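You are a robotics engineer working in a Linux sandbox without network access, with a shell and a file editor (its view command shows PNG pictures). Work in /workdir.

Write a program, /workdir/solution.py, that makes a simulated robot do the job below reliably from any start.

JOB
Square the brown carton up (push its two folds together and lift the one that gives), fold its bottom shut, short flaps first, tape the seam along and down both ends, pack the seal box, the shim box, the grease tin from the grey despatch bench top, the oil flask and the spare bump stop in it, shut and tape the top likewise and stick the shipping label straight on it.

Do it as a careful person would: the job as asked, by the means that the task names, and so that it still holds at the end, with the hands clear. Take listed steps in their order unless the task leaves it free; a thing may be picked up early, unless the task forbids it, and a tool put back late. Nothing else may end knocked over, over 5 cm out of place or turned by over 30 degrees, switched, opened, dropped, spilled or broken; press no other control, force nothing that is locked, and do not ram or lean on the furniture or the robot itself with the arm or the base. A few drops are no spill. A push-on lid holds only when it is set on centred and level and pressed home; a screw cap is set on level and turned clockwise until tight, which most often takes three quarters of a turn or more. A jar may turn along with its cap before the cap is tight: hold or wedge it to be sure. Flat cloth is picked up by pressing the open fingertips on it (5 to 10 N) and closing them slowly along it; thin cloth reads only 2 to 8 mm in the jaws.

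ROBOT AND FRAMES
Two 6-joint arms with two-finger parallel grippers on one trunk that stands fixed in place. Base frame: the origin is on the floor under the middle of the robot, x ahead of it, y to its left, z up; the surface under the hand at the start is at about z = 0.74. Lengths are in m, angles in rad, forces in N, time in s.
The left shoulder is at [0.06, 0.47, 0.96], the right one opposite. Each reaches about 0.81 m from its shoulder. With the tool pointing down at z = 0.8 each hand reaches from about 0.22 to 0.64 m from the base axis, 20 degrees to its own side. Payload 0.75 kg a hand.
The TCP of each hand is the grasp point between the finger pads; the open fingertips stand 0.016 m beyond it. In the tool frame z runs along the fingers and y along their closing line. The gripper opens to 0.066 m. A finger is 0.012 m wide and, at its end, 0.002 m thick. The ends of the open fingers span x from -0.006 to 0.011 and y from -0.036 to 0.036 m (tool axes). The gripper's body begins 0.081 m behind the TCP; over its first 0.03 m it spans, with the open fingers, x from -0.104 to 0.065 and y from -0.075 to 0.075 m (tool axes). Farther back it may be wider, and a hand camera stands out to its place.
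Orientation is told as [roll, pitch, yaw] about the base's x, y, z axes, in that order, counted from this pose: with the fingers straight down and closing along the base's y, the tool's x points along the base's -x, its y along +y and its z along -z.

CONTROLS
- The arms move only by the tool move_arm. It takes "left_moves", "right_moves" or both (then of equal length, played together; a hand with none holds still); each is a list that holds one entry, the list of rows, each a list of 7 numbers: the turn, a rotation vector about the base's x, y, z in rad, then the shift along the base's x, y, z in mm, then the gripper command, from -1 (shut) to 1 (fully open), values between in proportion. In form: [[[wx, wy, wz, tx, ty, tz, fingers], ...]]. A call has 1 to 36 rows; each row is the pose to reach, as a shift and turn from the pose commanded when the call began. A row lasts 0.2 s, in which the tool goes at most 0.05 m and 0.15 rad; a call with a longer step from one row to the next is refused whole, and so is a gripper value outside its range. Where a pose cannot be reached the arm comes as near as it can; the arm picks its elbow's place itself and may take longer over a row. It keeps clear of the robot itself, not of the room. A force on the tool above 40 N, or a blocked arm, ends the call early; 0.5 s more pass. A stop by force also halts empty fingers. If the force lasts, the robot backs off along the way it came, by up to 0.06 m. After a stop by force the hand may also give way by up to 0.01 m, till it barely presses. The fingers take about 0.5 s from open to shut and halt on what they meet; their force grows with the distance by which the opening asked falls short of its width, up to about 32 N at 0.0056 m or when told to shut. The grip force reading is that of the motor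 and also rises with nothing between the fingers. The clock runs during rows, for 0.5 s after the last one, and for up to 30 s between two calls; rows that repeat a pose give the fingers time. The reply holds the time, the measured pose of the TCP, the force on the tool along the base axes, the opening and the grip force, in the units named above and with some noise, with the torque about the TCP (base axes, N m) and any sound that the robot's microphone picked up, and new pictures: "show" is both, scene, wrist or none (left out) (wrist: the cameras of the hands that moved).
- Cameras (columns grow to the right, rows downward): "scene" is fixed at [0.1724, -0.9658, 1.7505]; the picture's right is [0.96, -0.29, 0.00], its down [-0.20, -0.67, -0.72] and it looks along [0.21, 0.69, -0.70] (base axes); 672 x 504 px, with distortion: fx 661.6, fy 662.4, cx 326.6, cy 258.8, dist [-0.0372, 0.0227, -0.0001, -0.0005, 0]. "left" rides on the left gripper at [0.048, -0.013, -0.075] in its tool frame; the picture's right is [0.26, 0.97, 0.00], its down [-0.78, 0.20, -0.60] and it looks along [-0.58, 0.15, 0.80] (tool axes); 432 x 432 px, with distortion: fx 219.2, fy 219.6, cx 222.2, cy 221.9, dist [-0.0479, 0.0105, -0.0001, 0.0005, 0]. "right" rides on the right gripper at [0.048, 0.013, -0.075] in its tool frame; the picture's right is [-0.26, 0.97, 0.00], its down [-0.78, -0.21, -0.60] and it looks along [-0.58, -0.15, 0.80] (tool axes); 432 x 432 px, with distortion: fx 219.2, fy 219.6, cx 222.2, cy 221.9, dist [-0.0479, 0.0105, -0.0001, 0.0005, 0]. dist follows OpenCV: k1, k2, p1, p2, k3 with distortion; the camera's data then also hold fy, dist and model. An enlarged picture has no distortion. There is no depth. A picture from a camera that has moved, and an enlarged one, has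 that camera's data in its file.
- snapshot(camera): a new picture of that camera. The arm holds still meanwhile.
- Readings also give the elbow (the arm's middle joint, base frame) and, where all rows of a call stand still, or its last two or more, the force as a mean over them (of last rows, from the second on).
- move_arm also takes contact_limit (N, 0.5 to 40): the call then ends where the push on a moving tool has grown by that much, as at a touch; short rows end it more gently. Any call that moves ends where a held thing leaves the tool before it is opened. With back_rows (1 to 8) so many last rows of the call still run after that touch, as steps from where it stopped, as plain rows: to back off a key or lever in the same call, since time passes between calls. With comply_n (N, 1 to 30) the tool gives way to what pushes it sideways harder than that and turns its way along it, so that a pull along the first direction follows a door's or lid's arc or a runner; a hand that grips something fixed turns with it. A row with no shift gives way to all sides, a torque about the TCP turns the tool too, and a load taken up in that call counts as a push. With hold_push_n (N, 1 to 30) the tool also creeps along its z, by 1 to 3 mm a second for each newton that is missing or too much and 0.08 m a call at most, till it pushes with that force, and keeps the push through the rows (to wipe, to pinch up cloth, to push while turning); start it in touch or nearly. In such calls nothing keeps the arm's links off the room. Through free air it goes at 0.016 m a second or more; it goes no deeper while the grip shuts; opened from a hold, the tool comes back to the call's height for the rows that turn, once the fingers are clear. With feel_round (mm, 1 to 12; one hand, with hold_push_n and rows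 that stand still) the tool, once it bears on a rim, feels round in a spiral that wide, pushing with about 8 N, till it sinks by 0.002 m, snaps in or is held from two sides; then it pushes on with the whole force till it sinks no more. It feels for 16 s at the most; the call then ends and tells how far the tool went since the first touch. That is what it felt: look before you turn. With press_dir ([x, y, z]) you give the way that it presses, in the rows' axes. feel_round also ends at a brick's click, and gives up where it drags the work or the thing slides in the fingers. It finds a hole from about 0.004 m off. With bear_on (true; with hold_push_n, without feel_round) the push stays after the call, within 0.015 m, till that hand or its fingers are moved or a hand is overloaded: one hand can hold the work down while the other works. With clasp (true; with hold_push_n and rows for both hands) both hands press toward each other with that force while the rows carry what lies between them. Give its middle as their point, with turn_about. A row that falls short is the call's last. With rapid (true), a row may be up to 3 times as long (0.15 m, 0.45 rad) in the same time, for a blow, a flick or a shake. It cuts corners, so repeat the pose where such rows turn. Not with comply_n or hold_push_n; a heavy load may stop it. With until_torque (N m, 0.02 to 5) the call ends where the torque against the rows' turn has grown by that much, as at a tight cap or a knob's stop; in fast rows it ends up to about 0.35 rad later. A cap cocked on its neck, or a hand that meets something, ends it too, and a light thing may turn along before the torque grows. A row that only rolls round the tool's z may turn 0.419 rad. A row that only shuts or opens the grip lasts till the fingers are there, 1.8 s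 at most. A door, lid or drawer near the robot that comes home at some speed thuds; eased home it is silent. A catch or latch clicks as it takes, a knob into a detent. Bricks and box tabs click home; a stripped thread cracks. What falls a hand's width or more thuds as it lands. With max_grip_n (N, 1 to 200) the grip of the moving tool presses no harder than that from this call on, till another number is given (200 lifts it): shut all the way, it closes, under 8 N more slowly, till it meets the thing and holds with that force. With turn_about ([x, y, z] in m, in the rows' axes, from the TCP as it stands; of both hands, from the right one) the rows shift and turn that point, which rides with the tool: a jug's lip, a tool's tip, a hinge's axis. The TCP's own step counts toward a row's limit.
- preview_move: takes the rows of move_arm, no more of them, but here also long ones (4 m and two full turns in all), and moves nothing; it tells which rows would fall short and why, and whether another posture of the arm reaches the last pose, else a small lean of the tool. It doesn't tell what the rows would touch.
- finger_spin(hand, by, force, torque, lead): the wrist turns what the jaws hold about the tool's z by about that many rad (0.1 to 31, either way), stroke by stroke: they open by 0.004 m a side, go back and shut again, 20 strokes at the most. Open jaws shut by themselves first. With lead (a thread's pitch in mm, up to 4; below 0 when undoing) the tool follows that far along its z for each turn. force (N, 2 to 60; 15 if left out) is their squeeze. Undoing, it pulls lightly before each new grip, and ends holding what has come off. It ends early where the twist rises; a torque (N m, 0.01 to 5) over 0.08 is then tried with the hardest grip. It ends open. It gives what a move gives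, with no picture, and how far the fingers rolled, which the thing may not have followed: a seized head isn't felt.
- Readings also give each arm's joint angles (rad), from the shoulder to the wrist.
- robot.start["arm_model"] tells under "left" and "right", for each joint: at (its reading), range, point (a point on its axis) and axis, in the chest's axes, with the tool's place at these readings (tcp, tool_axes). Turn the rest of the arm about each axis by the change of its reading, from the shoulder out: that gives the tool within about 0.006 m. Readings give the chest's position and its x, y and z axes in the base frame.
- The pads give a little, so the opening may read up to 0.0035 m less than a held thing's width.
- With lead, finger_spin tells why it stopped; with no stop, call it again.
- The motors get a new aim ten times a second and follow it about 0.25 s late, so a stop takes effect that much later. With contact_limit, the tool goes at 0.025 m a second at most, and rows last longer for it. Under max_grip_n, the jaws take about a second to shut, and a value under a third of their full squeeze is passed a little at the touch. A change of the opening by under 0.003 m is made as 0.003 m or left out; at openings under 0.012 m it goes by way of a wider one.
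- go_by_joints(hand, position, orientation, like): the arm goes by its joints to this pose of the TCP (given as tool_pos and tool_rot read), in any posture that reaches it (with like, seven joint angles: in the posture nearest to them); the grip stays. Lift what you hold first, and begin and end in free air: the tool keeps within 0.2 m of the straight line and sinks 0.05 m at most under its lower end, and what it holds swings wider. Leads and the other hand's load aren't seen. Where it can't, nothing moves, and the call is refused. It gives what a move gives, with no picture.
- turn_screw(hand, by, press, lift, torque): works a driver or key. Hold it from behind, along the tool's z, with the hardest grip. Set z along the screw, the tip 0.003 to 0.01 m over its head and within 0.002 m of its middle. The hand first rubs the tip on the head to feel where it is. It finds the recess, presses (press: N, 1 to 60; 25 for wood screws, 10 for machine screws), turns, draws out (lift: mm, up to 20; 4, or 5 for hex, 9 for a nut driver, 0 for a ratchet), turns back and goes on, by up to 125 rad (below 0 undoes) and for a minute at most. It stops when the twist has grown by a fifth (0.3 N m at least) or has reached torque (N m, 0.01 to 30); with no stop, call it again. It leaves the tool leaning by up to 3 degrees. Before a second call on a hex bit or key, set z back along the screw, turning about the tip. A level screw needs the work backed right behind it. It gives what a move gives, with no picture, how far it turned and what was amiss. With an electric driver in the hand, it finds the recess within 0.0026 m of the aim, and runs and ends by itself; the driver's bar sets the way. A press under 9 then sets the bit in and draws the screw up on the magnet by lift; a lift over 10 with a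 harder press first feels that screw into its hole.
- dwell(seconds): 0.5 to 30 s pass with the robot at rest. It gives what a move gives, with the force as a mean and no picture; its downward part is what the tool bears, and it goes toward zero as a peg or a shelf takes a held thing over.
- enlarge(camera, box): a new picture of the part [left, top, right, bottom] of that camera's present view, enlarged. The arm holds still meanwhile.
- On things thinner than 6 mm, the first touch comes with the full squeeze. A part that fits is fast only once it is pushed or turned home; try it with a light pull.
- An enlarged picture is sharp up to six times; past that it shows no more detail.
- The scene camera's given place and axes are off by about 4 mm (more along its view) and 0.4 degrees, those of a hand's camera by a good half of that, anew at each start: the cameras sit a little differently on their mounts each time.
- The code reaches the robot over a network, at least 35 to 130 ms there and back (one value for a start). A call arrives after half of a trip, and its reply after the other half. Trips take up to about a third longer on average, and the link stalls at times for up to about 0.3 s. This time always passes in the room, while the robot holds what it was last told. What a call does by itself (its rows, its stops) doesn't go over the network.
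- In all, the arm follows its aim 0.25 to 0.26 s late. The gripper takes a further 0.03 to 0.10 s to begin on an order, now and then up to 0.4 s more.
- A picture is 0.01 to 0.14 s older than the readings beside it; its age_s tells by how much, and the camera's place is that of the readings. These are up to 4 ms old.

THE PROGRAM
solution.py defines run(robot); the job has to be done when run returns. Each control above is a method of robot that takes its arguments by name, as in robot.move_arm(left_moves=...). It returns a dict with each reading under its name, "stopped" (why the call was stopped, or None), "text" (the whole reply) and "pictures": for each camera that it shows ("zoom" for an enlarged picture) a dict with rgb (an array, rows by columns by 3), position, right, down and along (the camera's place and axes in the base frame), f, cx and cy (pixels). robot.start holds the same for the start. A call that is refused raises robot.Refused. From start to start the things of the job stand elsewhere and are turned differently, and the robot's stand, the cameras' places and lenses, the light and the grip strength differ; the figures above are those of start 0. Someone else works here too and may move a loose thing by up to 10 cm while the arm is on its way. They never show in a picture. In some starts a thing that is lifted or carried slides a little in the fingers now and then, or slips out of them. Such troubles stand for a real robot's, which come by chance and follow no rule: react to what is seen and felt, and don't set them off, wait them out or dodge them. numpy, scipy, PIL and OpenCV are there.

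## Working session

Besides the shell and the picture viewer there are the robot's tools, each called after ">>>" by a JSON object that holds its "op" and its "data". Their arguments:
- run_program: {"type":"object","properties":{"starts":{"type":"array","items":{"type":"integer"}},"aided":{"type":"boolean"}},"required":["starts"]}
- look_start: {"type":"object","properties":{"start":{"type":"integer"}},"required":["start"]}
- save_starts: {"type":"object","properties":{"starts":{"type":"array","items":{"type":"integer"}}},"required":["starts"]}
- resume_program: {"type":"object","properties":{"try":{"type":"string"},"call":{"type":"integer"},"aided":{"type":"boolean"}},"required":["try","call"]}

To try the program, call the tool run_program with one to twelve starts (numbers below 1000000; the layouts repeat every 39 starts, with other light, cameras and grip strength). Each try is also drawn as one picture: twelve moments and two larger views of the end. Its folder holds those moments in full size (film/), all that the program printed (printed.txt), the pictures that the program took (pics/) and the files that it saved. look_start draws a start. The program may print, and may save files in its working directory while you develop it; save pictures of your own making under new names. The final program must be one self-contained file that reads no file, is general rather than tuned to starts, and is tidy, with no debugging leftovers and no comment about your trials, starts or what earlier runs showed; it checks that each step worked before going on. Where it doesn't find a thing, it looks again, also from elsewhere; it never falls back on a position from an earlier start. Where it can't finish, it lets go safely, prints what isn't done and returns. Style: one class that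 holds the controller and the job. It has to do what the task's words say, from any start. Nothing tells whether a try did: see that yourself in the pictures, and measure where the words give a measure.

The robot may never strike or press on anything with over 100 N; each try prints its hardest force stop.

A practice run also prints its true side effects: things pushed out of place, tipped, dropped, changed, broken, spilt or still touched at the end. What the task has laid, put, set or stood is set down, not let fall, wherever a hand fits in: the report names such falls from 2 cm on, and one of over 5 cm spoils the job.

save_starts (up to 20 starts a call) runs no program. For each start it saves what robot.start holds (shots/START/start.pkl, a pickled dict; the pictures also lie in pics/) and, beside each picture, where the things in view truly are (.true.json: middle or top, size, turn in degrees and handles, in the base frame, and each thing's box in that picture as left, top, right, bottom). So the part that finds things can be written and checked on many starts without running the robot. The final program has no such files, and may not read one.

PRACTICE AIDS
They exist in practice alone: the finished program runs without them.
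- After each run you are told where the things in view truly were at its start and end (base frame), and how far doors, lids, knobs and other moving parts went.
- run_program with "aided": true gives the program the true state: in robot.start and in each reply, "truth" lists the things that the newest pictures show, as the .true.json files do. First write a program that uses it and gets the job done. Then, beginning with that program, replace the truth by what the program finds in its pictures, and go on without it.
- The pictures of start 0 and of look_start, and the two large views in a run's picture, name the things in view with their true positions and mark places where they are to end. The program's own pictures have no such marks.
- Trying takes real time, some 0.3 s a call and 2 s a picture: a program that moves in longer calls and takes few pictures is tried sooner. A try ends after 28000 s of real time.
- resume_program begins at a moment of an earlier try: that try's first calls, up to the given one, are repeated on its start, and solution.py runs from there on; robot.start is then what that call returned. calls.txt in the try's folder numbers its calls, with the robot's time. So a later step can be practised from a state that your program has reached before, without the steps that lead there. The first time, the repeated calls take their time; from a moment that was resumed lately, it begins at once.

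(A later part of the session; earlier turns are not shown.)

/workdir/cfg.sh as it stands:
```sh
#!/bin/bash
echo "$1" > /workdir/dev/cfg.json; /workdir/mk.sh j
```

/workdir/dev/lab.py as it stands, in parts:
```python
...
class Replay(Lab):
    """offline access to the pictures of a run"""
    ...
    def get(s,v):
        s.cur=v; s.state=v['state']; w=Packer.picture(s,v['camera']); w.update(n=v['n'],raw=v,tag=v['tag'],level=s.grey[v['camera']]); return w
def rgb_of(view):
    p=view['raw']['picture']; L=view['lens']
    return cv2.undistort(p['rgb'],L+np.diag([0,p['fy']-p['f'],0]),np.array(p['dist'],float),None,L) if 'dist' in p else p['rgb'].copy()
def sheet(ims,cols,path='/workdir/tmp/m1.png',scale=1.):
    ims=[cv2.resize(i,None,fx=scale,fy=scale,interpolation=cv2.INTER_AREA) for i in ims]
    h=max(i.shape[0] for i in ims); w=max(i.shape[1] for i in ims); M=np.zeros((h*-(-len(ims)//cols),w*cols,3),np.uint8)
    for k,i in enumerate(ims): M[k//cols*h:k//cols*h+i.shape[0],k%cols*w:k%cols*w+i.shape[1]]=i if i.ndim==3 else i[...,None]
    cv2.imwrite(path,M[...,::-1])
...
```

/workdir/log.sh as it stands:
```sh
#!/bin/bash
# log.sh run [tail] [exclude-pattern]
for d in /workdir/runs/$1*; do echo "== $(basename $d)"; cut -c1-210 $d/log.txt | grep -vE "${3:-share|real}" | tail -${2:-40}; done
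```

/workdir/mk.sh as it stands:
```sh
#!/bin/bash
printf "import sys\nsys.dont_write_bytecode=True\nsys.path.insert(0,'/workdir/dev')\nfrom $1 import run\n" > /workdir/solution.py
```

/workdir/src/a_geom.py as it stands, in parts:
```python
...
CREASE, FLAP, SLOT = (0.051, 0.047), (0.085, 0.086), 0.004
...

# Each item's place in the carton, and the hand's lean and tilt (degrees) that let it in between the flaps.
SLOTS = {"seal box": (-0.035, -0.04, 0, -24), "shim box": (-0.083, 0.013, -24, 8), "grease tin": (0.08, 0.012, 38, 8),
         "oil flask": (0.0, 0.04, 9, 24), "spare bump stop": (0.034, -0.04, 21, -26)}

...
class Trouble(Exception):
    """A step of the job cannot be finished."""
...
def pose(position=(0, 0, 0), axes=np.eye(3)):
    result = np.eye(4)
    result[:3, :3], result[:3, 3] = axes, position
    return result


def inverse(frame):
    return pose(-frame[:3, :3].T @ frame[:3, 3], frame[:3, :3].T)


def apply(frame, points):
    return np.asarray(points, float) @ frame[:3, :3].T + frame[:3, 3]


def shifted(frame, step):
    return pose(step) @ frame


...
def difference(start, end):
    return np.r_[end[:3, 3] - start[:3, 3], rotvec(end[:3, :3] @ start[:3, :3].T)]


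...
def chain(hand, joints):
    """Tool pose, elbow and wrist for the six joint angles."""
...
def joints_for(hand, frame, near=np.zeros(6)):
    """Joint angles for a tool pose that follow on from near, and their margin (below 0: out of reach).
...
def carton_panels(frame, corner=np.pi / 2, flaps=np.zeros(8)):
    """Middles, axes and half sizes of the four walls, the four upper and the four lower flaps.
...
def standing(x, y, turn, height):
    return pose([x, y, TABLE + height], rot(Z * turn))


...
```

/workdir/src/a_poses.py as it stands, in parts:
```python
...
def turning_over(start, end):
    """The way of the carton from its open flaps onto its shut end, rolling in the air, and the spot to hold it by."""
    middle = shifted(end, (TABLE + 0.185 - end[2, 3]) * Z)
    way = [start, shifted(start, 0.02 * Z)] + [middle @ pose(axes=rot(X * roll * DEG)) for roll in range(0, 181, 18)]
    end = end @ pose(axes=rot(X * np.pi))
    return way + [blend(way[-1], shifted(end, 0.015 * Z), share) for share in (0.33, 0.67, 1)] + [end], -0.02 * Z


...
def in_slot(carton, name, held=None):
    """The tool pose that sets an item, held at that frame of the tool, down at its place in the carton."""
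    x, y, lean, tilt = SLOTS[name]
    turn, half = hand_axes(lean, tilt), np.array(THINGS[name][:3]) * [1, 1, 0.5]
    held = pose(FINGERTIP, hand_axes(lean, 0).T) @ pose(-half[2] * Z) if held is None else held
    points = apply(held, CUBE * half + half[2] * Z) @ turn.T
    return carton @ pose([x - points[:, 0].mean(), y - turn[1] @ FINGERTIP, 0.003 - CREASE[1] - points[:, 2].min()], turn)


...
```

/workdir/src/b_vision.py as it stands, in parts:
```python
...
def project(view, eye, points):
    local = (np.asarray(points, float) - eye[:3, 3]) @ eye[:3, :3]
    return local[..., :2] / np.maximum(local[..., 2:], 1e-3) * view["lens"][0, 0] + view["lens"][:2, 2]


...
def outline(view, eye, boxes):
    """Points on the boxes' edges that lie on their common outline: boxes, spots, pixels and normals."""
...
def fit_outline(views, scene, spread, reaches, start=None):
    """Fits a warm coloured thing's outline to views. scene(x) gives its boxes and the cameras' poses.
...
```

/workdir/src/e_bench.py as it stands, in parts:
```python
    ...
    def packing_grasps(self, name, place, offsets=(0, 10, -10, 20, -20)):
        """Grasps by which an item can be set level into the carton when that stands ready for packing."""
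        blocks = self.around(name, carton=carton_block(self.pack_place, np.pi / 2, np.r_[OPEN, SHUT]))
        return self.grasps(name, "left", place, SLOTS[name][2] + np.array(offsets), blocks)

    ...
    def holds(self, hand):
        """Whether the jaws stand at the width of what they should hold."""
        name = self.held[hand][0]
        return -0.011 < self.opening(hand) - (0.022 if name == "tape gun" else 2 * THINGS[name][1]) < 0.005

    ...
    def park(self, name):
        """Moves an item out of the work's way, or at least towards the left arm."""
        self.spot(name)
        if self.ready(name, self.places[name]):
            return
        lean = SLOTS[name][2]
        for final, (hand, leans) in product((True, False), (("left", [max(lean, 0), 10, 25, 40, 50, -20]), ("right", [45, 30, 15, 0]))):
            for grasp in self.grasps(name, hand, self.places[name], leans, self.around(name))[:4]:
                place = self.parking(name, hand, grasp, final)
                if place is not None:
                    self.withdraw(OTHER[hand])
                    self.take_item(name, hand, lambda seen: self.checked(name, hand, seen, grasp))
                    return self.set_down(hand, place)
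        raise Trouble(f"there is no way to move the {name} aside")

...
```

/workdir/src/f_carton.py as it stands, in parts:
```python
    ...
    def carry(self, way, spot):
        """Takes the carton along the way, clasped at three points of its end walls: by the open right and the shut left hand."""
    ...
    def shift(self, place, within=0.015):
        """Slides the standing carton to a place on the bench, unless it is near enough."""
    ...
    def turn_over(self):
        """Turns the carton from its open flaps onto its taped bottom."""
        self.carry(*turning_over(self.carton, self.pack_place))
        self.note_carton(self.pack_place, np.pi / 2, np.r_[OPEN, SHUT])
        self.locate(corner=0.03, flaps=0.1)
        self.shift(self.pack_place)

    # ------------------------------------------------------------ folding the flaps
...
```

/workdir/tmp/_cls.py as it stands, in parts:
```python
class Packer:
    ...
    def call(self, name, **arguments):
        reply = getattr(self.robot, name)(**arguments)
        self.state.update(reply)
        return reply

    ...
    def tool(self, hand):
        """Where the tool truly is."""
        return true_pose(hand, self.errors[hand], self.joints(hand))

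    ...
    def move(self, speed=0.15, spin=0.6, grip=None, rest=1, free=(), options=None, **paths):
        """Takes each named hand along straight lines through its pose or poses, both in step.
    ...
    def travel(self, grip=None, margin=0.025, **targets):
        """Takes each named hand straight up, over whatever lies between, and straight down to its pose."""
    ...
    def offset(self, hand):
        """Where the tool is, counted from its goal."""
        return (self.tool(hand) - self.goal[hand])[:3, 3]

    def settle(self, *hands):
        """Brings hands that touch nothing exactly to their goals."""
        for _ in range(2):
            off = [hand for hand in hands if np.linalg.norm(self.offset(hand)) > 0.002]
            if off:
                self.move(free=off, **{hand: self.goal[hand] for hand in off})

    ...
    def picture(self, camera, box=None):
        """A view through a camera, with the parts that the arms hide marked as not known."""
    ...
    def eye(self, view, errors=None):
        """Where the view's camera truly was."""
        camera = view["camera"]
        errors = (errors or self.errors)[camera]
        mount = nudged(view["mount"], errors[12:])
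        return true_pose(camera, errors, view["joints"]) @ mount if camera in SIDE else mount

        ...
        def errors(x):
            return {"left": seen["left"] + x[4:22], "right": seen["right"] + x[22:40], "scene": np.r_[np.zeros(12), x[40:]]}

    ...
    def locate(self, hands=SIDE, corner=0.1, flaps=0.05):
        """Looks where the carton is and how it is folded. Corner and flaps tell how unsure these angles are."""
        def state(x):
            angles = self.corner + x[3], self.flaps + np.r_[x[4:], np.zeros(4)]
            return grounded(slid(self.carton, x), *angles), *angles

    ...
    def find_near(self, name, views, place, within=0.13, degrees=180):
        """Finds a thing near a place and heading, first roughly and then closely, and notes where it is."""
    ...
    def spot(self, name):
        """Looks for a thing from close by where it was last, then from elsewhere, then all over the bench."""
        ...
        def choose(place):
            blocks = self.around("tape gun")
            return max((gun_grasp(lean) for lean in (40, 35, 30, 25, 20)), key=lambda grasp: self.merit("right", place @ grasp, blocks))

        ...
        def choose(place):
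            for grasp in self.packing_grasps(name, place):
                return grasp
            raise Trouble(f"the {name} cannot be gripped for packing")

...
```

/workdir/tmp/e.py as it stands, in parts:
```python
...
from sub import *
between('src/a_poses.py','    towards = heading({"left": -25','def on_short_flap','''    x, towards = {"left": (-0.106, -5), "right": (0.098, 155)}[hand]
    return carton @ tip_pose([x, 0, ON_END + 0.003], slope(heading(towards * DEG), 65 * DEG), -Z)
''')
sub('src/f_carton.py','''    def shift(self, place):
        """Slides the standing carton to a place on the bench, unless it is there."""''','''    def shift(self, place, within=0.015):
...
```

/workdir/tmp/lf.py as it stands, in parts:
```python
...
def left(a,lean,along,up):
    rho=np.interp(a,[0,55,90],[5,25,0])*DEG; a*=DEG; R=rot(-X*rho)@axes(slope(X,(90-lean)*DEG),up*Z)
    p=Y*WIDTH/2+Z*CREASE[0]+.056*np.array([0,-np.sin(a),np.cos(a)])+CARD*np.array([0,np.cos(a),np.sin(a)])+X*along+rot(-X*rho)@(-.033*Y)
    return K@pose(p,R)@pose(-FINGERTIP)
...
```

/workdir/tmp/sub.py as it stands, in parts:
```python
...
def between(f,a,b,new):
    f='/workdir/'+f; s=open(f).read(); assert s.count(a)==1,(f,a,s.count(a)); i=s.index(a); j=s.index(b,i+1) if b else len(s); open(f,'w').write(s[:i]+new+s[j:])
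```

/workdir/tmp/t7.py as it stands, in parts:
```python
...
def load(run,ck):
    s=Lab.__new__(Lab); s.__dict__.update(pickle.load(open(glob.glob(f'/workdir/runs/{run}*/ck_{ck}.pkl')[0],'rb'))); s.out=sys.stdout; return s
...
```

View /workdir/tmp/m1.png

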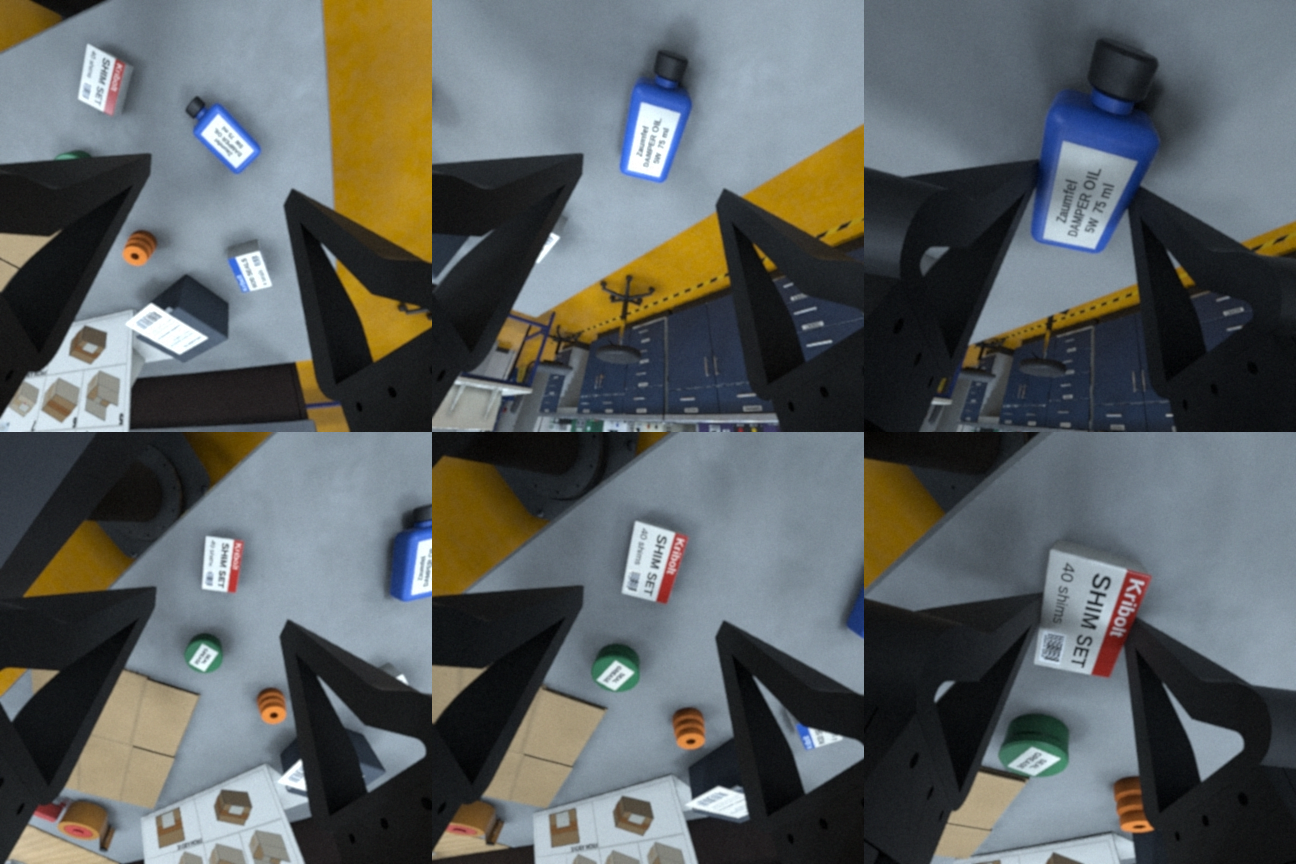

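```bash
cd /workdir; cat > tmp/e1.py <<'E'
import sys; sys.path.insert(0,'tmp'); from sub import *
sub('src/a_geom.py','''# Each item's place in the carton, and the hand's lean and tilt (degrees) that let it in between the flaps.
SLOTS = {"seal box": (-0.035, -0.04, 0, -24), "shim box": (-0.083, 0.013, -24, 8), "grease tin": (0.08, 0.012, 38, 8),
         "oil flask": (0.0, 0.04, 9, 24), "spare bump stop": (0.034, -0.04, 21, -26)}''',
'''# Each item's place in the carton, clear of the short flaps' sweep, and the hand's lean and tilt (degrees) that let it in.
SLOTS = {"seal box": ((0, -0.04, 0), 9, -24), "shim box": ((-0.083, -0.013, 0), -24, -8), "grease tin": ((0.08, -0.012, 0), 38, -8),
         "oil flask": ((0, 0.04, 0), 9, 24), "spare bump stop": ((0, -0.036, 0.03), 15, -20)}''')
sub('src/a_poses.py','x, y, lean, tilt = SLOTS[name]','(x, y, z), lean, tilt = SLOTS[name]')
sub('src/a_poses.py','0.003 - CREASE[1] - points','z + 0.003 - CREASE[1] - points')
sub('src/e_bench.py','SLOTS[name][2] + np.array(offsets)','SLOTS[name][1] + np.array(offsets)')
sub('src/e_bench.py','lean = SLOTS[name][2]','lean = SLOTS[name][1]')
sub('src/f_carton.py','''        self.locate(corner=0.03, flaps=0.1)
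        self.shift(self.pack_place)
''','''        self.locate(corner=0.03, flaps=0.1)
''')
sub('src/f_carton.py','self.carry(*turning_over(self.carton, self.pack_place))','self.carry(*turning_over(self.carton, shifted(self.pack_place, -0.015 * X)))')
E
python3 tmp/e1.py; ./cfg.sh '{"resume":["070_start0","back"],"stop":"spare","fatal":true,"film":["pack"],"verbose":["seal","shim","grease","oil","spare"],"r":0.2}'
```

```text
(no output)
```

>>> {"op": "resume_program", "data": {"try": "070_start0", "call": 305, "aided": true}}

```text
start 0: the program ran to its end; ended at 604 s after 25 calls; force stops 0; side effects: none; picture: runs/071_start0/film.png
truly, at the start (base frame, m): brown carton middle [0.384, -0.157, 0.742], turned -57.0 degrees; seal box middle [0.587, 0.26, 0.756], turned -176.0 degrees; brown carton inside top [0.346, -0.181, 0.828], turned -57.0 degrees; shim box middle [0.296, 0.164, 0.751], turned -44.0 degrees; grease tin middle [0.374, 0.075, 0.753], turned -70.0 degrees; oil flask middle [0.383, 0.272, 0.755], turned -150.0 degrees; spare bump stop middle [0.506, 0.104, 0.76], turned -136.0 degrees; shipping label middle [0.638, 0.106, 0.815], turned -61.0 degrees; brown carton left wall middle [0.365, -0.128, 0.749], turned to 2.0 degrees (shut 90.0, open 0.0); brown carton left bottom flap middle [0.289, -0.176, 0.749], turned to 0.0 degrees (shut 90.0, open 0.0); brown carton front bottom flap middle [0.305, -0.208, 0.742], turned to 0.0 degrees (shut 90.0, open 0.0); brown carton left top flap middle [0.44, -0.079, 0.749], turned to 0.0 degrees (shut 90.0, open 0.0); brown carton front top flap middle [0.463, -0.107, 0.742], turned to 0.0 degrees (shut 90.0, open 0.0); brown carton back wall middle [0.475, -0.3, 0.752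], turned to 178.0 degrees (shut 90.0, open 0.0); brown carton back bottom flap middle [0.396, -0.351, 0.752], turned to 0.0 degrees (shut 90.0, open 0.0); brown carton back top flap middle [0.554, -0.25, 0.752], turned to 0.0 degrees (shut 90.0, open 0.0)
truly, at the end (base frame, m): brown carton middle [0.431, -0.015, 0.792], turned -86.0 degrees; seal box middle [0.556, 0.319, 0.756], turned -165.0 degrees; shim box middle [0.469, 0.244, 0.751], turned -28.0 degrees; grease tin middle [0.263, 0.217, 0.753], turned 166.0 degrees; oil flask middle [0.414, 0.345, 0.755], turned 158.0 degrees; spare bump stop middle [0.529, 0.364, 0.76], turned -122.0 degrees; shipping label middle [0.638, 0.106, 0.815], turned -61.0 degrees; label feeder middle [0.661, 0.119, 0.777], turned -61.0 degrees; brown carton right top flap middle [0.353, -0.146, 0.882], turned to -0.0 degrees (shut 90.0, open 0.0); brown carton back top flap middle [0.262, -0.033, 0.886], turned to 4.9 degrees (shut 90.0, open 0.0); brown carton right wall middle [0.353, -0.146, 0.792], turned to 87.7 degrees (shut 90.0, open 0.0); brown carton back wall middle [0.258, -0.034, 0.792], turned to 92.3 degrees (shut 90.0, open 0.0); brown carton front top flap middle [0.432, -0.015, 0.886], turned to -1.2 degrees (shut 90.0, open 0.0); brown carton left wall middle [0.336, 0.097, 0.792], turned to 87.7 degrees (shut 90.0, open 0.0); brown carton right bottom flap middle [0.348, -0.103, 0.746], turned to 90.0 degrees (shut 90.0, open 0.0); brown carton left top flap middle [0.336, 0.096, 0.882], turned to 1.3 degrees (shut 90.0, open 0.0)
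truly, parts that move: brown carton left wall turns from 90 (shut) to 0 (open) degrees: 2 at the start, 2 to 87.7 on the way, 87.7 at the end; brown carton left bottom flap turns from 90 (shut) to 0 (open) degrees: 0 at the start, 0 to 92.3 on the way, 90 at the end; brown carton front bottom flap turns from 90 (shut) to 0 (open) degrees: 0 at the start, 0 to 90.1 on the way, 90.1 at the end; brown carton left top flap turns from 90 (shut) to 0 (open) degrees: 0 at the start, 0 to 1.3 on the way, 1.3 at the end; brown carton front top flap turns from 90 (shut) to 0 (open) degrees: 0 at the start, -1.2 to 1.3 on the way, -1.2 at the end; brown carton back wall turns from 90 (shut) to 0 (open) degrees: 178 at the start, 92.3 to 178 on the way, 92.3 at the end; brown carton back bottom flap turns from 90 (shut) to 0 (open) degrees: 0 at the start, 0 to 90.3 on the way, 90.3 at the end; brown carton back top flap turns from 90 (shut) to 0 (open) degrees: 0 at the start, 0 to 4.9 on the way, 4.9 at the end
```

```bash
cd /workdir; ./log.sh 071 40
```

```text
== 071_start0
[320 585] locate [ 0.35 -0.03] -86 err [ 6. -6.  2. -0.] moved [ 4. -0. -3.] th 93/92 [ 0 -1 -1  4] [ 5  0 -1  1 90 90 90 90]
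[321 587] CK turn 321
[323 590] find seal box [0.593 0.255] -176 err [ 6. -5.] 0 
[325 593] find seal box [0.591 0.255] -176 err [ 4. -5.] 0 
[326 594]   pick 0.5811 L [0.585 0.254 0.818] e[ 1. -0.  1.] F[ 1 -1  4] o0.0659 R [ 0.257 -0.179  1.034] e[-1.  0. -3.] F[0 0 2] o0.0655
[327 596]   pick 0.6003 L [0.595 0.254 0.784] e[ 4. -1. 12.] F[-14   5  14] o0.0659 R [ 0.257 -0.18   1.034] e[-1.  0. -3.] F[0 0 2] o0.0655
[328 602]   pick 0.6049 L [0.594 0.255 0.773] e[3. 0. 1.] F[-5  2  2] o0.0000 R [ 0.257 -0.18   1.034] e[-1.  0. -4.] F[ 0 -2  0] o0.0655
[329 602] find seal box [0.559 0.311] -165 err [ 3. -8.] 0 
[330 604]   release 0.6050 L [0.594 0.255 0.772] e[3. 0. 0.] F[0 0 2] o0.0101 R [ 0.257 -0.18   1.033] e[-1.  0. -4.] F[ 1 -1  0] o0.0655
[330 604] RECOVER the seal box was not gripped properly ['attempt', 'pack', 'take_item']
[330 604] L [0.594 0.255 0.772] e[3. 0. 0.] F[0 0 2] o0.0101 R [ 0.257 -0.18   1.033] e[-1.  0. -4.] F[ 1 -1  0] o0.0655
```

```bash
cd /workdir; ls runs/071_start0/pics/*.png; python3 - <<'E'
import cv2,numpy as np,glob
f=sorted(glob.glob('runs/071_start0/pics/*left.png'))[-3:]
ims=[cv2.imread(n) for n in f]
cv2.imwrite('tmp/m1.png',np.hstack(ims))
E
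python3 - <<'E'
import sys; sys.path.insert(0,'/workdir/dev')
from lab import *
d=pickle.load(open('/workdir/runs/071_start0/views.pkl','rb'))
for v in d['views'][-3:]:
    st=v['state']; print(v['n'],st['left_tool_pos'],st['left_tool_rot'],v['truth'].get('seal box'))
    R=Rotation.from_euler('xyz',st['left_tool_rot']).as_matrix()@TOOL_DOWN; print(R)
E
```

```text
runs/071_start0/pics/368_left.png
runs/071_start0/pics/369_right.png
runs/071_start0/pics/370_scene.png
runs/071_start0/pics/373_left.png
runs/071_start0/pics/375_left.png
runs/071_start0/pics/379_left.png
323 [0.5762, 0.295, 0.9399] [-0.138, 0.187, 0.7] {'name': 'seal box', 'centre': [0.587, 0.26, 0.756], 'size': [0.075, 0.05, 0.032], 'yaw': -176.0, 'tilt': 0, 'foot_top_z': [0.74, 0.772]}
[[-0.752 -0.658 -0.052]
 [-0.633  0.741 -0.224]
 [ 0.186 -0.135 -0.973]]
325 [0.5752, 0.2602, 0.8634] [0.091, -0.108, 0.016] {'name': 'seal box', 'centre': [0.587, 0.26, 0.756], 'size': [0.075, 0.05, 0.032], 'yaw': -176.0, 'tilt': 0, 'foot_top_z': [0.74, 0.772]}
[[-0.994 -0.026  0.106]
 [-0.016  0.996  0.093]
 [-0.108  0.09  -0.99 ]]
329 [0.5922, 0.2631, 0.7769] [0.075, -0.119, 0.014] {'name': 'seal box', 'centre': [0.556, 0.319, 0.756], 'size': [0.075, 0.05, 0.032], 'yaw': -165.0, 'tilt': 0, 'foot_top_z': [0.74, 0.772]}
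[[-0.993 -0.023  0.117]
 [-0.014  0.997  0.077]
 [-0.119  0.074 -0.99 ]]
```

View /workdir/tmp/m1.png

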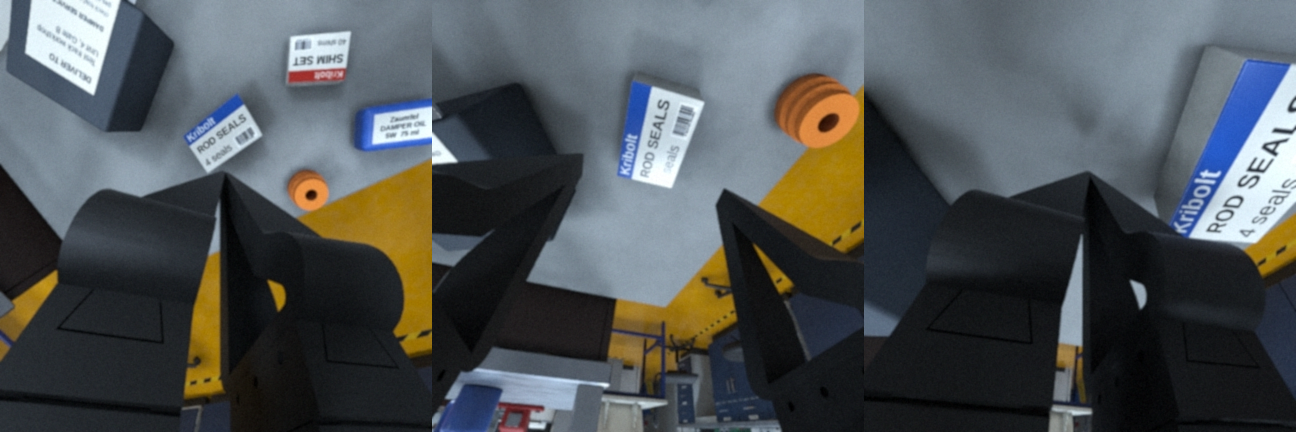

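```bash
cd /workdir; cat > tmp/e1.py <<'E'
import sys; sys.path.insert(0,'tmp'); from sub import *
between('src/e_bench.py','    def pick(self','    def holds(','''    def unmoved(self, name, hand):
        """Whether the hand's camera shows a thing about where it was; if not, it is looked for."""
        place = self.places[name]
        if self.find_near(name, [self.picture(hand)], place, 0.02, 10) is None:
            self.spot(name)
            return False
        return np.abs(difference(place, self.places[name]) * [1, 1, 0, 0, 0, 0.1]).max() < 0.015

    def pick(self, name, hand, choose, force):
        """Grips a thing by the grasp that choose gives for its place, with looks on the way down."""
        for _ in range(4):
            grasp = choose(self.places[name])
            self.travel(grip={hand: 1}, **{hand: self.places[name] @ grasp @ pose(-0.09 * Z)})
            if self.unmoved(name, hand):
                self.move(free=[hand], **{hand: self.places[name] @ grasp @ pose(-0.04 * Z)})
                self.settle(hand)
                if self.unmoved(name, hand):
                    break
        else:
            raise Trouble(f"the {name} is not where it was seen")
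        self.move(speed=0.05, **{hand: [self.places[name] @ grasp @ pose(-back * Z) for back in (0.035, 0)]})
        if self.offset(hand)[2] > 0.008:
            raise Trouble(f"a finger came down on the {name}")
        self.move(grip={hand: -1}, rest=7, options={"max_grip_n": force})
        self.held[hand] = name, inverse(self.tool(hand)) @ self.places[name]
        del self.blocks[name]

''')
E
python3 tmp/e1.py; ./cfg.sh '{"resume":["071_start0","turn"],"stop":"spare","film":["pack"],"verbose":["seal","shim","grease","oil","spare"],"r":0.2}'
```

```text
(no output)
```

>>> {"op": "resume_program", "data": {"try": "071_start0", "call": 321, "aided": true}}

```text
start 0: the program ran to its end; ended at 610 s after 16 calls; force stops 0; side effects: none; picture: runs/072_start0/film.png
truly, at the start (base frame, m): brown carton middle [0.384, -0.157, 0.742], turned -57.0 degrees; seal box middle [0.587, 0.26, 0.756], turned -176.0 degrees; brown carton inside top [0.346, -0.181, 0.828], turned -57.0 degrees; shim box middle [0.296, 0.164, 0.751], turned -44.0 degrees; grease tin middle [0.374, 0.075, 0.753], turned -70.0 degrees; oil flask middle [0.383, 0.272, 0.755], turned -150.0 degrees; spare bump stop middle [0.506, 0.104, 0.76], turned -136.0 degrees; shipping label middle [0.638, 0.106, 0.815], turned -61.0 degrees; brown carton left wall middle [0.365, -0.128, 0.749], turned to 2.0 degrees (shut 90.0, open 0.0); brown carton left bottom flap middle [0.289, -0.176, 0.749], turned to 0.0 degrees (shut 90.0, open 0.0); brown carton front bottom flap middle [0.305, -0.208, 0.742], turned to 0.0 degrees (shut 90.0, open 0.0); brown carton left top flap middle [0.44, -0.079, 0.749], turned to 0.0 degrees (shut 90.0, open 0.0); brown carton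 front top flap middle [0.463, -0.107, 0.742], turned to 0.0 degrees (shut 90.0, open 0.0); brown carton back wall middle [0.475, -0.3, 0.752], turned to 178.0 degrees (shut 90.0, open 0.0); brown carton back bottom flap middle [0.396, -0.351, 0.752], turned to 0.0 degrees (shut 90.0, open 0.0); brown carton back top flap middle [0.554, -0.25, 0.752], turned to 0.0 degrees (shut 90.0, open 0.0)
truly, at the end (base frame, m): brown carton middle [0.431, -0.015, 0.792], turned -86.0 degrees; seal box middle [0.557, 0.311, 0.756], turned -171.0 degrees; brown carton inside top [0.344, -0.021, 0.748], turned -86.0 degrees; shim box middle [0.469, 0.244, 0.751], turned -28.0 degrees; grease tin middle [0.263, 0.217, 0.753], turned 166.0 degrees; oil flask middle [0.414, 0.345, 0.755], turned 158.0 degrees; spare bump stop middle [0.529, 0.364, 0.76], turned -122.0 degrees; shipping label middle [0.638, 0.106, 0.815], turned -61.0 degrees; label feeder middle [0.661, 0.119, 0.777], turned -61.0 degrees; brown carton right top flap middle [0.353, -0.146, 0.882], turned to -0.0 degrees (shut 90.0, open 0.0); brown carton left top flap middle [0.336, 0.096, 0.882], turned to 1.3 degrees (shut 90.0, open 0.0); brown carton back top flap middle [0.262, -0.033, 0.886], turned to 4.9 degrees (shut 90.0, open 0.0); brown carton left wall middle [0.336, 0.097, 0.792], turned to 87.7 degrees (shut 90.0, open 0.0); brown carton front top flap middle [0.432, -0.015, 0.886], turned to -1.2 degrees (shut 90.0, open 0.0); brown carton left bottom flap middle [0.341, 0.054, 0.746], turned to 90.0 degrees (shut 90.0, open 0.0); brown carton right wall middle [0.353, -0.146, 0.792], turned to 87.7 degrees (shut 90.0, open 0.0)
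truly, parts that move: brown carton left wall turns from 90 (shut) to 0 (open) degrees: 2 at the start, 2 to 87.7 on the way, 87.7 at the end; brown carton left bottom flap turns from 90 (shut) to 0 (open) degrees: 0 at the start, 0 to 92.2 on the way, 90 at the end; brown carton front bottom flap turns from 90 (shut) to 0 (open) degrees: 0 at the start, 0 to 90.1 on the way, 90.1 at the end; brown carton left top flap turns from 90 (shut) to 0 (open) degrees: 0 at the start, -0.1 to 1.3 on the way, 1.3 at the end; brown carton front top flap turns from 90 (shut) to 0 (open) degrees: 0 at the start, -1.2 to 0 on the way, -1.2 at the end; brown carton back wall turns from 90 (shut) to 0 (open) degrees: 178 at the start, 92.3 to 178 on the way, 92.3 at the end; brown carton back bottom flap turns from 90 (shut) to 0 (open) degrees: 0 at the start, 0 to 90.3 on the way, 90.3 at the end; brown carton back top flap turns from 90 (shut) to 0 (open) degrees: 0 at the start, 0 to 4.9 on the way, 4.9 at the end
Trying again: the left arm cannot reach [0.6  0.31 0.86]
Trying again: the left arm cannot reach [0.6  0.31 0.86]
```

```bash
cd /workdir; ./log.sh 072 150 'share|real|tips|film' | sed -E 's/ R \[.*//' 
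```

```text
== 072_start0
[323 590] find seal box [0.593 0.255] -176 err [ 6. -5.] 0 
[325 593] find seal box [0.591 0.255] -176 err [ 4. -5.] 0 
[326 594]   pick 0.5843 L [0.584 0.255 0.81 ] e[-1.  1. -1.] F[-12   5   3] o0.0659
[327 594] find seal box [0.564 0.304] -172 err [ 7. -7.] -1 
[327 594] RECOVER the left arm cannot reach [0.6  0.31 0.86] ['pack', 'take_item', 'pick', 'travel', 'solve']
[327 594] L [0.584 0.255 0.81 ] e[-1.  1. -1.] F[-12   5   3] o0.0659
[328 597]   recover 0.5585 L [0.583 0.255 0.889] e[1. 1. 2.] F[ 1  0 -5] o0.0659
[329 599]   recover 0.5887 L [0.584 0.254 0.89 ] e[1. 0. 3.] F[ 4  0 -5] o0.0659
[331 600] find seal box [0.564 0.307] -172 err [ 7. -4.] -1 
[331 600] RECOVER the left arm cannot reach [0.6  0.31 0.86] ['pack', 'take_item', 'pick', 'travel', 'solve']
[331 600] L [0.568 0.312 0.942] e[1. 0. 0.] F[-8  2 -1] o0.0659
[332 603]   recover 0.5882 L [0.567 0.311 1.022] e[-1. -1.  5.] F[19 -6  5] o0.0659
[333 605]   recover 0.6100 L [0.567 0.311 1.022] e[-1. -1.  5.] F[18 -5  6] o0.0659
[335 606] find seal box [0.579 0.303] -172 err [22. -8.] -1 
[336 610] text left hand out of reach, approached as far as the arm can: row 13 (row 13: joint 2 at its end (1 is at the shoulder); short by 0.003 m and 0.07 rad)
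[337 610] find seal box [0.548 0.321] -171 err [-9. 10.] 0 
[337 610] TROUBLE the seal box cannot be gripped for packing ['attempt', 'pack', 'take_item', 'pick', 'choose']
[337 610] L [0.585 0.307 0.877] e[-8.  3. 15.] F[11 -3 -4] o0.0659
```

```bash
cd /workdir; python3 - <<'E'
import sys; sys.path.insert(0,'/workdir/dev')
from lab import *
d=pickle.load(open('/workdir/runs/072_start0/views.pkl','rb'))
for v in d['views']:
    st=v['state']; R=Rotation.from_euler('xyz',st['left_tool_rot']).as_matrix()@TOOL_DOWN
    print(v['n'],st['left_tool_pos'],st['left_joint angles'],joints_for('left',pose(st['left_tool_pos'],R)),R[:,2],v['picture'].get('age_s'))
print(d['errors'])
import cv2
f=sorted(glob.glob('runs/072_start0/pics/*left.png'))[-4:]
ims=[cv2.imread(n) for n in f]
cv2.imwrite('tmp/m1.png',np.hstack(ims))
E
```

```text
323 [0.5762, 0.2952, 0.9404] [0.241, 0.726, 0.0, 0.878, 0.234, 1.541, 0.946] (array([0.241, 0.725, 0.879, 0.234, 1.542, 0.947]), np.float64(0.31855451221120545)) [-0.059 -0.224 -0.973] 0.041
325 [0.5755, 0.2598, 0.8639] [0.431, 0.768, 0.0, 1.047, -0.131, 1.26, 0.487] (array([ 0.432,  0.766,  1.05 , -0.131,  1.258,  0.489]), np.float64(0.4539659087661684)) [ 0.115  0.084 -0.99 ] 0.04
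327 [0.582, 0.2635, 0.8149] [0.421, 0.859, 0.0, 1.044, -0.133, 1.185, 0.483] (array([ 0.421,  0.857,  1.046, -0.134,  1.185,  0.484]), np.float64(0.36262594374475665)) [ 0.101  0.09  -0.991] 0.047
331 [0.5645, 0.3183, 0.9486] [0.286, 0.822, 0.0, 0.665, 0.016, 1.817, -0.054] (array([ 0.286,  0.821,  0.666,  0.016,  1.818, -0.055]), np.float64(0.13613462627902306)) [-0.16   0.031 -0.987] 0.021
335 [0.5603, 0.3216, 0.9367] [0.284, 0.822, 0.0, 0.707, 0.012, 1.806, -0.058] (array([ 0.284,  0.821,  0.708,  0.012,  1.805, -0.056]), np.float64(0.16701455748535654)) [-0.187  0.043 -0.981] 0.027
337 [0.5823, 0.3134, 0.8845] [0.281, 1.131, 0.0, 0.291, 0.031, 1.963, -1.733] (array([ 0.28 ,  1.132,  0.288,  0.033,  1.966, -1.733]), np.float64(-0.02325138352740619)) [-0.241  0.038 -0.97 ] 0.049
{'left': array([-0.008, -0.006, -0.008,  0.043, -0.074,  0.027, -0.   ,  0.015,  0.003, -0.011,  0.001, -0.003, -0.   ,  0.001, -0.003,  0.001,  0.002, -0.   ]), 'right': array([-0.003, -0.009,  0.011,  0.003,  0.03 , -0.026,  0.006,  0.004, -0.001,  0.011, -0.005, -0.003, -0.001, -0.001,  0.002,  0.   , -0.004,  0.001]), 'scene': array([ 0.   ,  0.   ,  0.   ,  0.   ,  0.   ,  0.   ,  0.   ,  0.   ,  0.   ,  0.   ,  0.   ,  0.   ,  0.   ,  0.001, -0.005, -0.001,  0.004, -0.007])}
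```

View /workdir/tmp/m1.png

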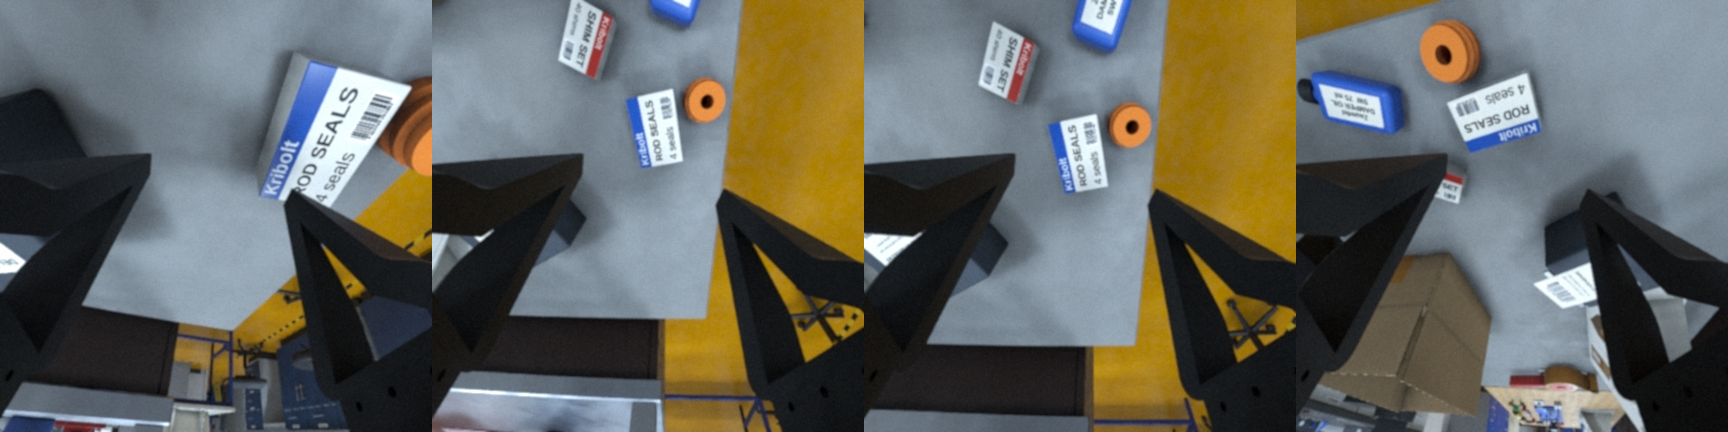

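```bash
cd /workdir; cat > tmp/t20.py <<'E'
import sys; sys.path.insert(0,'/workdir/dev')
from lab import *
run=sys.argv[1]
s=Replay(run)
V=[s.get(v) for v in s.saved if v['n']<=int(sys.argv[2]) and v['camera'] in SIDE]
s.truth={}
for v in s.saved[:20]: s.truth.update(v['truth'])
ck=pickle.load(open(s.dir+'/ck_survey.pkl','rb')); C=ck['carton']
B=carton_panels(C,2*DEG)
def torques(hand,q):
    def h(a):
        T,e,w=chain(hand,a); return apply(T,[-.017,0,-.1])[2]
    return np.array([h(q+d)-h(q) for d in 1e-4*np.eye(6)])/1e-4
for v in V:
    hand=v['camera']
    def scene(x):
        e=dict(s.errors); e[hand]=e[hand]+np.r_[0,0,0,x,np.zeros(12)]
        return B,[s.eye(v,e)]
    n=len(outline(v,s.eye(v),B)[0])
    if n<60: continue
    x,sh=fit_outline([v],scene,[.03]*3,(.02,.01,.005,.003))
    print(v['n'],hand,n,f'{sh:.2f}',(x/DEG).round(1),'tq',(torques(hand,v['joints'])[3:]*1e3).round(0),v['joints'].round(2))
print({h:(s.errors[h][:6]/DEG).round(1) for h in SIDE})
E
python3 tmp/t20.py 058_start0 47; python3 tmp/t20.py 058_start3 44
```

```text
2 right 85 0.77 [0.1 0.1 0.1] tq [22.  2. -4.] [-0.6   0.19  1.37  0.2   1.78 -0.11]
4 right 123 0.90 [-0.  -0.   0.2] tq [ 9. -9. -1.] [ 0.48  0.43  0.98  0.08  1.82 -0.04]
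7 left 168 0.75 [ 0. -0.  0.] tq [ -6. -21.  -3.] [1.06 0.58 0.72 0.09 1.71 1.07]
11 left 69 0.31 [ 0.2 -0.1  0.2] tq [  5. -10.  -1.] [ 0.59 -0.17  1.77  0.04  1.62 -0.05]
15 right 170 0.89 [-0.1  0.  -0. ] tq [-58.  41.  -6.] [ 1.37  1.01  0.7  -0.9   2.06 -1.53]
17 right 208 0.82 [-0.  -0.  -0.2] tq [ 44. -41.   4.] [-0.03 -0.86  2.19  0.31  1.43 -1.27]
19 right 182 0.87 [ 0.  -0.1  0. ] tq [-26. -49.   9.] [ 1.03 -0.87  2.24 -0.38  1.38 -0.59]
21 right 181 0.86 [-0.   0.  -0.2] tq [ 57.  65. -13.] [-1.02 -0.22  2.58  0.87  1.6  -0.41]
23 right 156 0.94 [-0.1  0.1 -0.1] tq [-57.  25.   8.] [ 1.46  0.06  1.98 -0.78  1.44 -0.32]
25 right 117 0.92 [-0.  0. -0.] tq [-22.  13.   3.] [ 0.75  0.7   0.66 -0.07  1.96  1.27]
27 right 109 0.89 [-0.1 -0.   0.2] tq [-44. -25.  -7.] [ 1.09 -0.59  2.66 -0.73  0.57  1.81]
30 left 156 0.72 [ 0.8 -0.1 -0.7] tq [  6. -71.  10.] [ 1.06  0.05  1.83 -0.17  0.55 -0.94]
32 left 130 0.85 [ 0.1  0.  -0.5] tq [ 18.  42. -14.] [ 0.87  0.2   2.13  1.88  0.41 -0.85]
35 left 108 0.91 [-0.1  0.  -0.1] tq [-67. -15.  13.] [ 1.51  0.95  0.76 -0.89  1.28 -0.35]
38 left 144 0.87 [-0.2 -0.1  0.1] tq [ 76. -12. -14.] [ 0.59  0.99  0.69  0.93  1.36 -0.06]
41 left 135 0.83 [-0.2  0.  -0.1] tq [-19. -11.  13.] [ 1.28  0.19  2.   -1.26  0.4   0.21]
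43 left 221 0.73 [ 0.2  0.  -0.2] tq [ -0. -75. -11.] [ 1.07 -0.26  1.97  0.23  0.67  0.86]
45 left 176 0.85 [-0.1  0.   0.1] tq [-55. -38.  -5.] [ 1.41  0.63  1.   -0.48  1.08  1.43]
{'left': array([-0.5, -0.4, -0.5,  2.5, -4.2,  1.6]), 'right': array([-0.2, -0.5,  0.6,  0.2,  1.7, -1.5])}
2 right 75 0.84 [ 0.1 -0.  -0.1] tq [22.  3. -4.] [-0.61  0.19  1.37  0.2   1.78 -0.12]
4 right 129 0.91 [-0.1 -0.  -0. ] tq [  8. -10.  -1.] [ 0.49  0.43  0.97  0.08  1.81 -0.03]
7 left 128 0.75 [-0.   0.  -0.1] tq [ -6. -22.  -3.] [1.05 0.59 0.7  0.09 1.71 1.08]
15 right 157 0.78 [-0.   0.1  0.1] tq [-57.  50. -10.] [ 1.31  1.02  0.78 -0.91  2.07 -1.73]
17 right 177 0.84 [ 0.  -0.  -0.1] tq [ 28. -49.   5.] [ 0.09 -0.9   2.19  0.14  1.41 -1.1 ]
19 right 133 0.92 [-0.   0.1 -0. ] tq [-56.  21.   9.] [ 1.37 -0.12  2.18 -0.77  1.37 -0.22]
21 right 160 0.80 [-0.   0.  -0.1] tq [50. 72. -9.] [-1.24 -0.05  2.46  0.81  1.67 -0.08]
23 right 184 0.89 [-0.   0.  -0.1] tq [52. 20. -7.] [-0.26  0.54  0.99  0.63  2.04  0.36]
25 right 134 0.83 [-0.   0.  -0.1] tq [-66.  43.  10.] [ 1.33  0.66  1.14 -0.59  1.88  1.33]
27 right 101 0.90 [-0.3 -0.1  0.5] tq [-25. -52.  -9.] [ 0.69 -0.59  2.75 -0.49  0.33  1.54]
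30 left 129 0.77 [ 0.   0.  -0.1] tq [ 52. -46.   6.] [ 0.84  0.88  0.69  0.44  1.05 -1.43]
32 left 147 0.81 [-0.   0.   0.1] tq [-49. -36.  12.] [ 1.45  0.77  0.87 -0.71  1.13 -0.52]
34 left 131 0.83 [-0.1 -0.   0.2] tq [-23. -24.  13.] [ 1.3   0.37  1.72 -1.1   0.47  0.02]
36 left 177 0.71 [ 0.1 -0.  -0.1] tq [ 23. -32. -13.] [0.91 0.18 1.84 1.01 0.48 0.09]
38 left 136 0.91 [ 0.  -0.  -0.1] tq [ 34. -50. -12.] [0.88 0.86 0.79 0.61 0.95 0.64]
40 left 168 0.75 [ 0.2 -0.  -0.1] tq [-18. -77. -11.] [ 1.2   0.32  1.64 -0.11  0.35  1.22]
42 left 153 0.79 [-0.  -0.   0.1] tq [-52. -47.  -6.] [ 1.39  0.83  0.71 -0.45  1.08  1.39]
{'left': array([-0.8, -0.1,  0.4,  3.3,  1. ,  0.4]), 'right': array([ 0.2,  0.4, -0.3, -0.1, -2.5,  1.2])}
```

```bash
cd /workdir; cat > tmp/t21.py <<'E'
import sys; sys.path.insert(0,'/workdir/dev')
from lab import *
s=Replay('072_start0'); s.places={}; s.blocks={}
ims=[]
for v in s.saved[-3:]:
    w=s.get(v); im=rgb_of(w); im[w['known']<.5]//=2
    for n,t in v['truth'].items():
        if n in THINGS:
            P=standing(*(np.array(t['centre'][:2])+[.006,-.005]),t['yaw']*DEG,THINGS[n][2]); l,b=THINGS[n][:2]
            px=project(w,s.eye(w),apply(P,[[l,b,0],[l,-b,0],[-l,-b,0],[-l,b,0]])); cv2.polylines(im,[np.round(px).astype(np.int32)],True,(0,255,0),1)
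    P=s.find_near('seal box',[w],standing(.564,.305,-3,0)); print(P[:2,3],w['level'],v['picture']['position'],v['picture']['along'])
    ims.append(im)
sheet(ims,3)
E
python3 tmp/t21.py; grep -A12 -E "^33[0-7]" runs/072_start0/calls.txt | head -12
```

```text
[0.564 0.307] [135.671 150.011 161.508] [0.528 0.32  1.031] [ 0.459 -0.025 -0.888]
[0.578 0.302] [129.204 143.098 154.631] [0.527 0.323 1.02 ] [ 0.433 -0.014 -0.901]
[0.548 0.322] [143.158 157.702 170.096] [0.61  0.359 0.958] [-0.306 -0.556 -0.773]
330 600.5 s move_arm
331 600.6 s snapshot
332 603.0 s move_arm
333 605.2 s move_arm
334 606.4 s move_arm
335 606.5 s snapshot
336 610.0 s move_arm
337 610.1 s snapshot
```

View /workdir/tmp/m1.png

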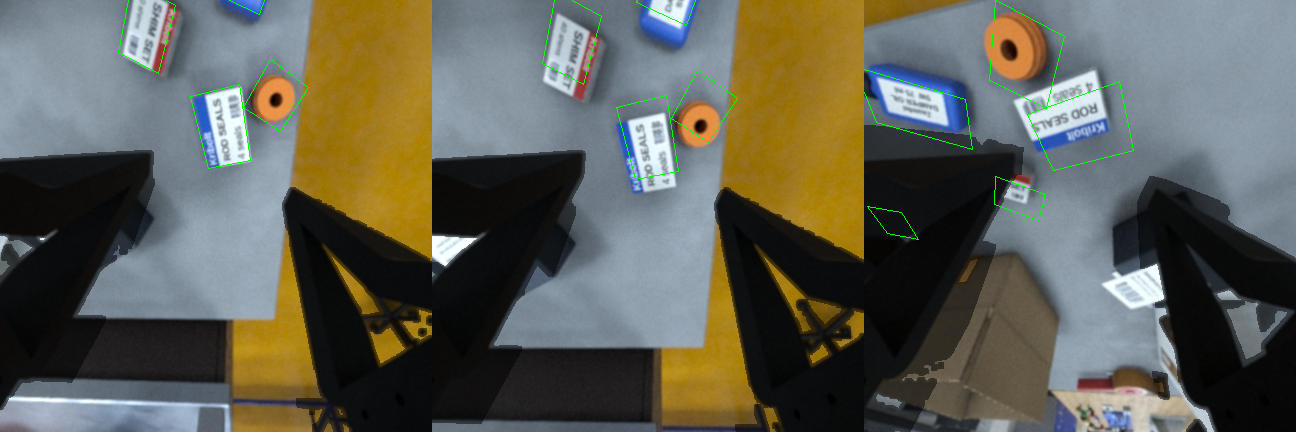

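```bash
cd /workdir; cat > dev/p2.py <<'E'
def steps(s):
    def go():
        s.st('start'); s.p(s.state['left_joint angles'])
        for k in range(6):
            v=s.picture('left'); s.p(s.state['left_tool_pos'],s.state['left_joint angles'],s.state['left_force'],s.raw['pictures']['left']['age_s']); s.find_near('seal box',[v],standing(.564,.305,-3,0))
            if k>2: s.call('dwell',seconds=1)
        raise KeyboardInterrupt
    return [('turn',None),('x',go)]
J.steps=steps
E
./cfg.sh '{"resume":["071_start0","turn"],"patch":"p2"}'
```

```text
(no output)
```

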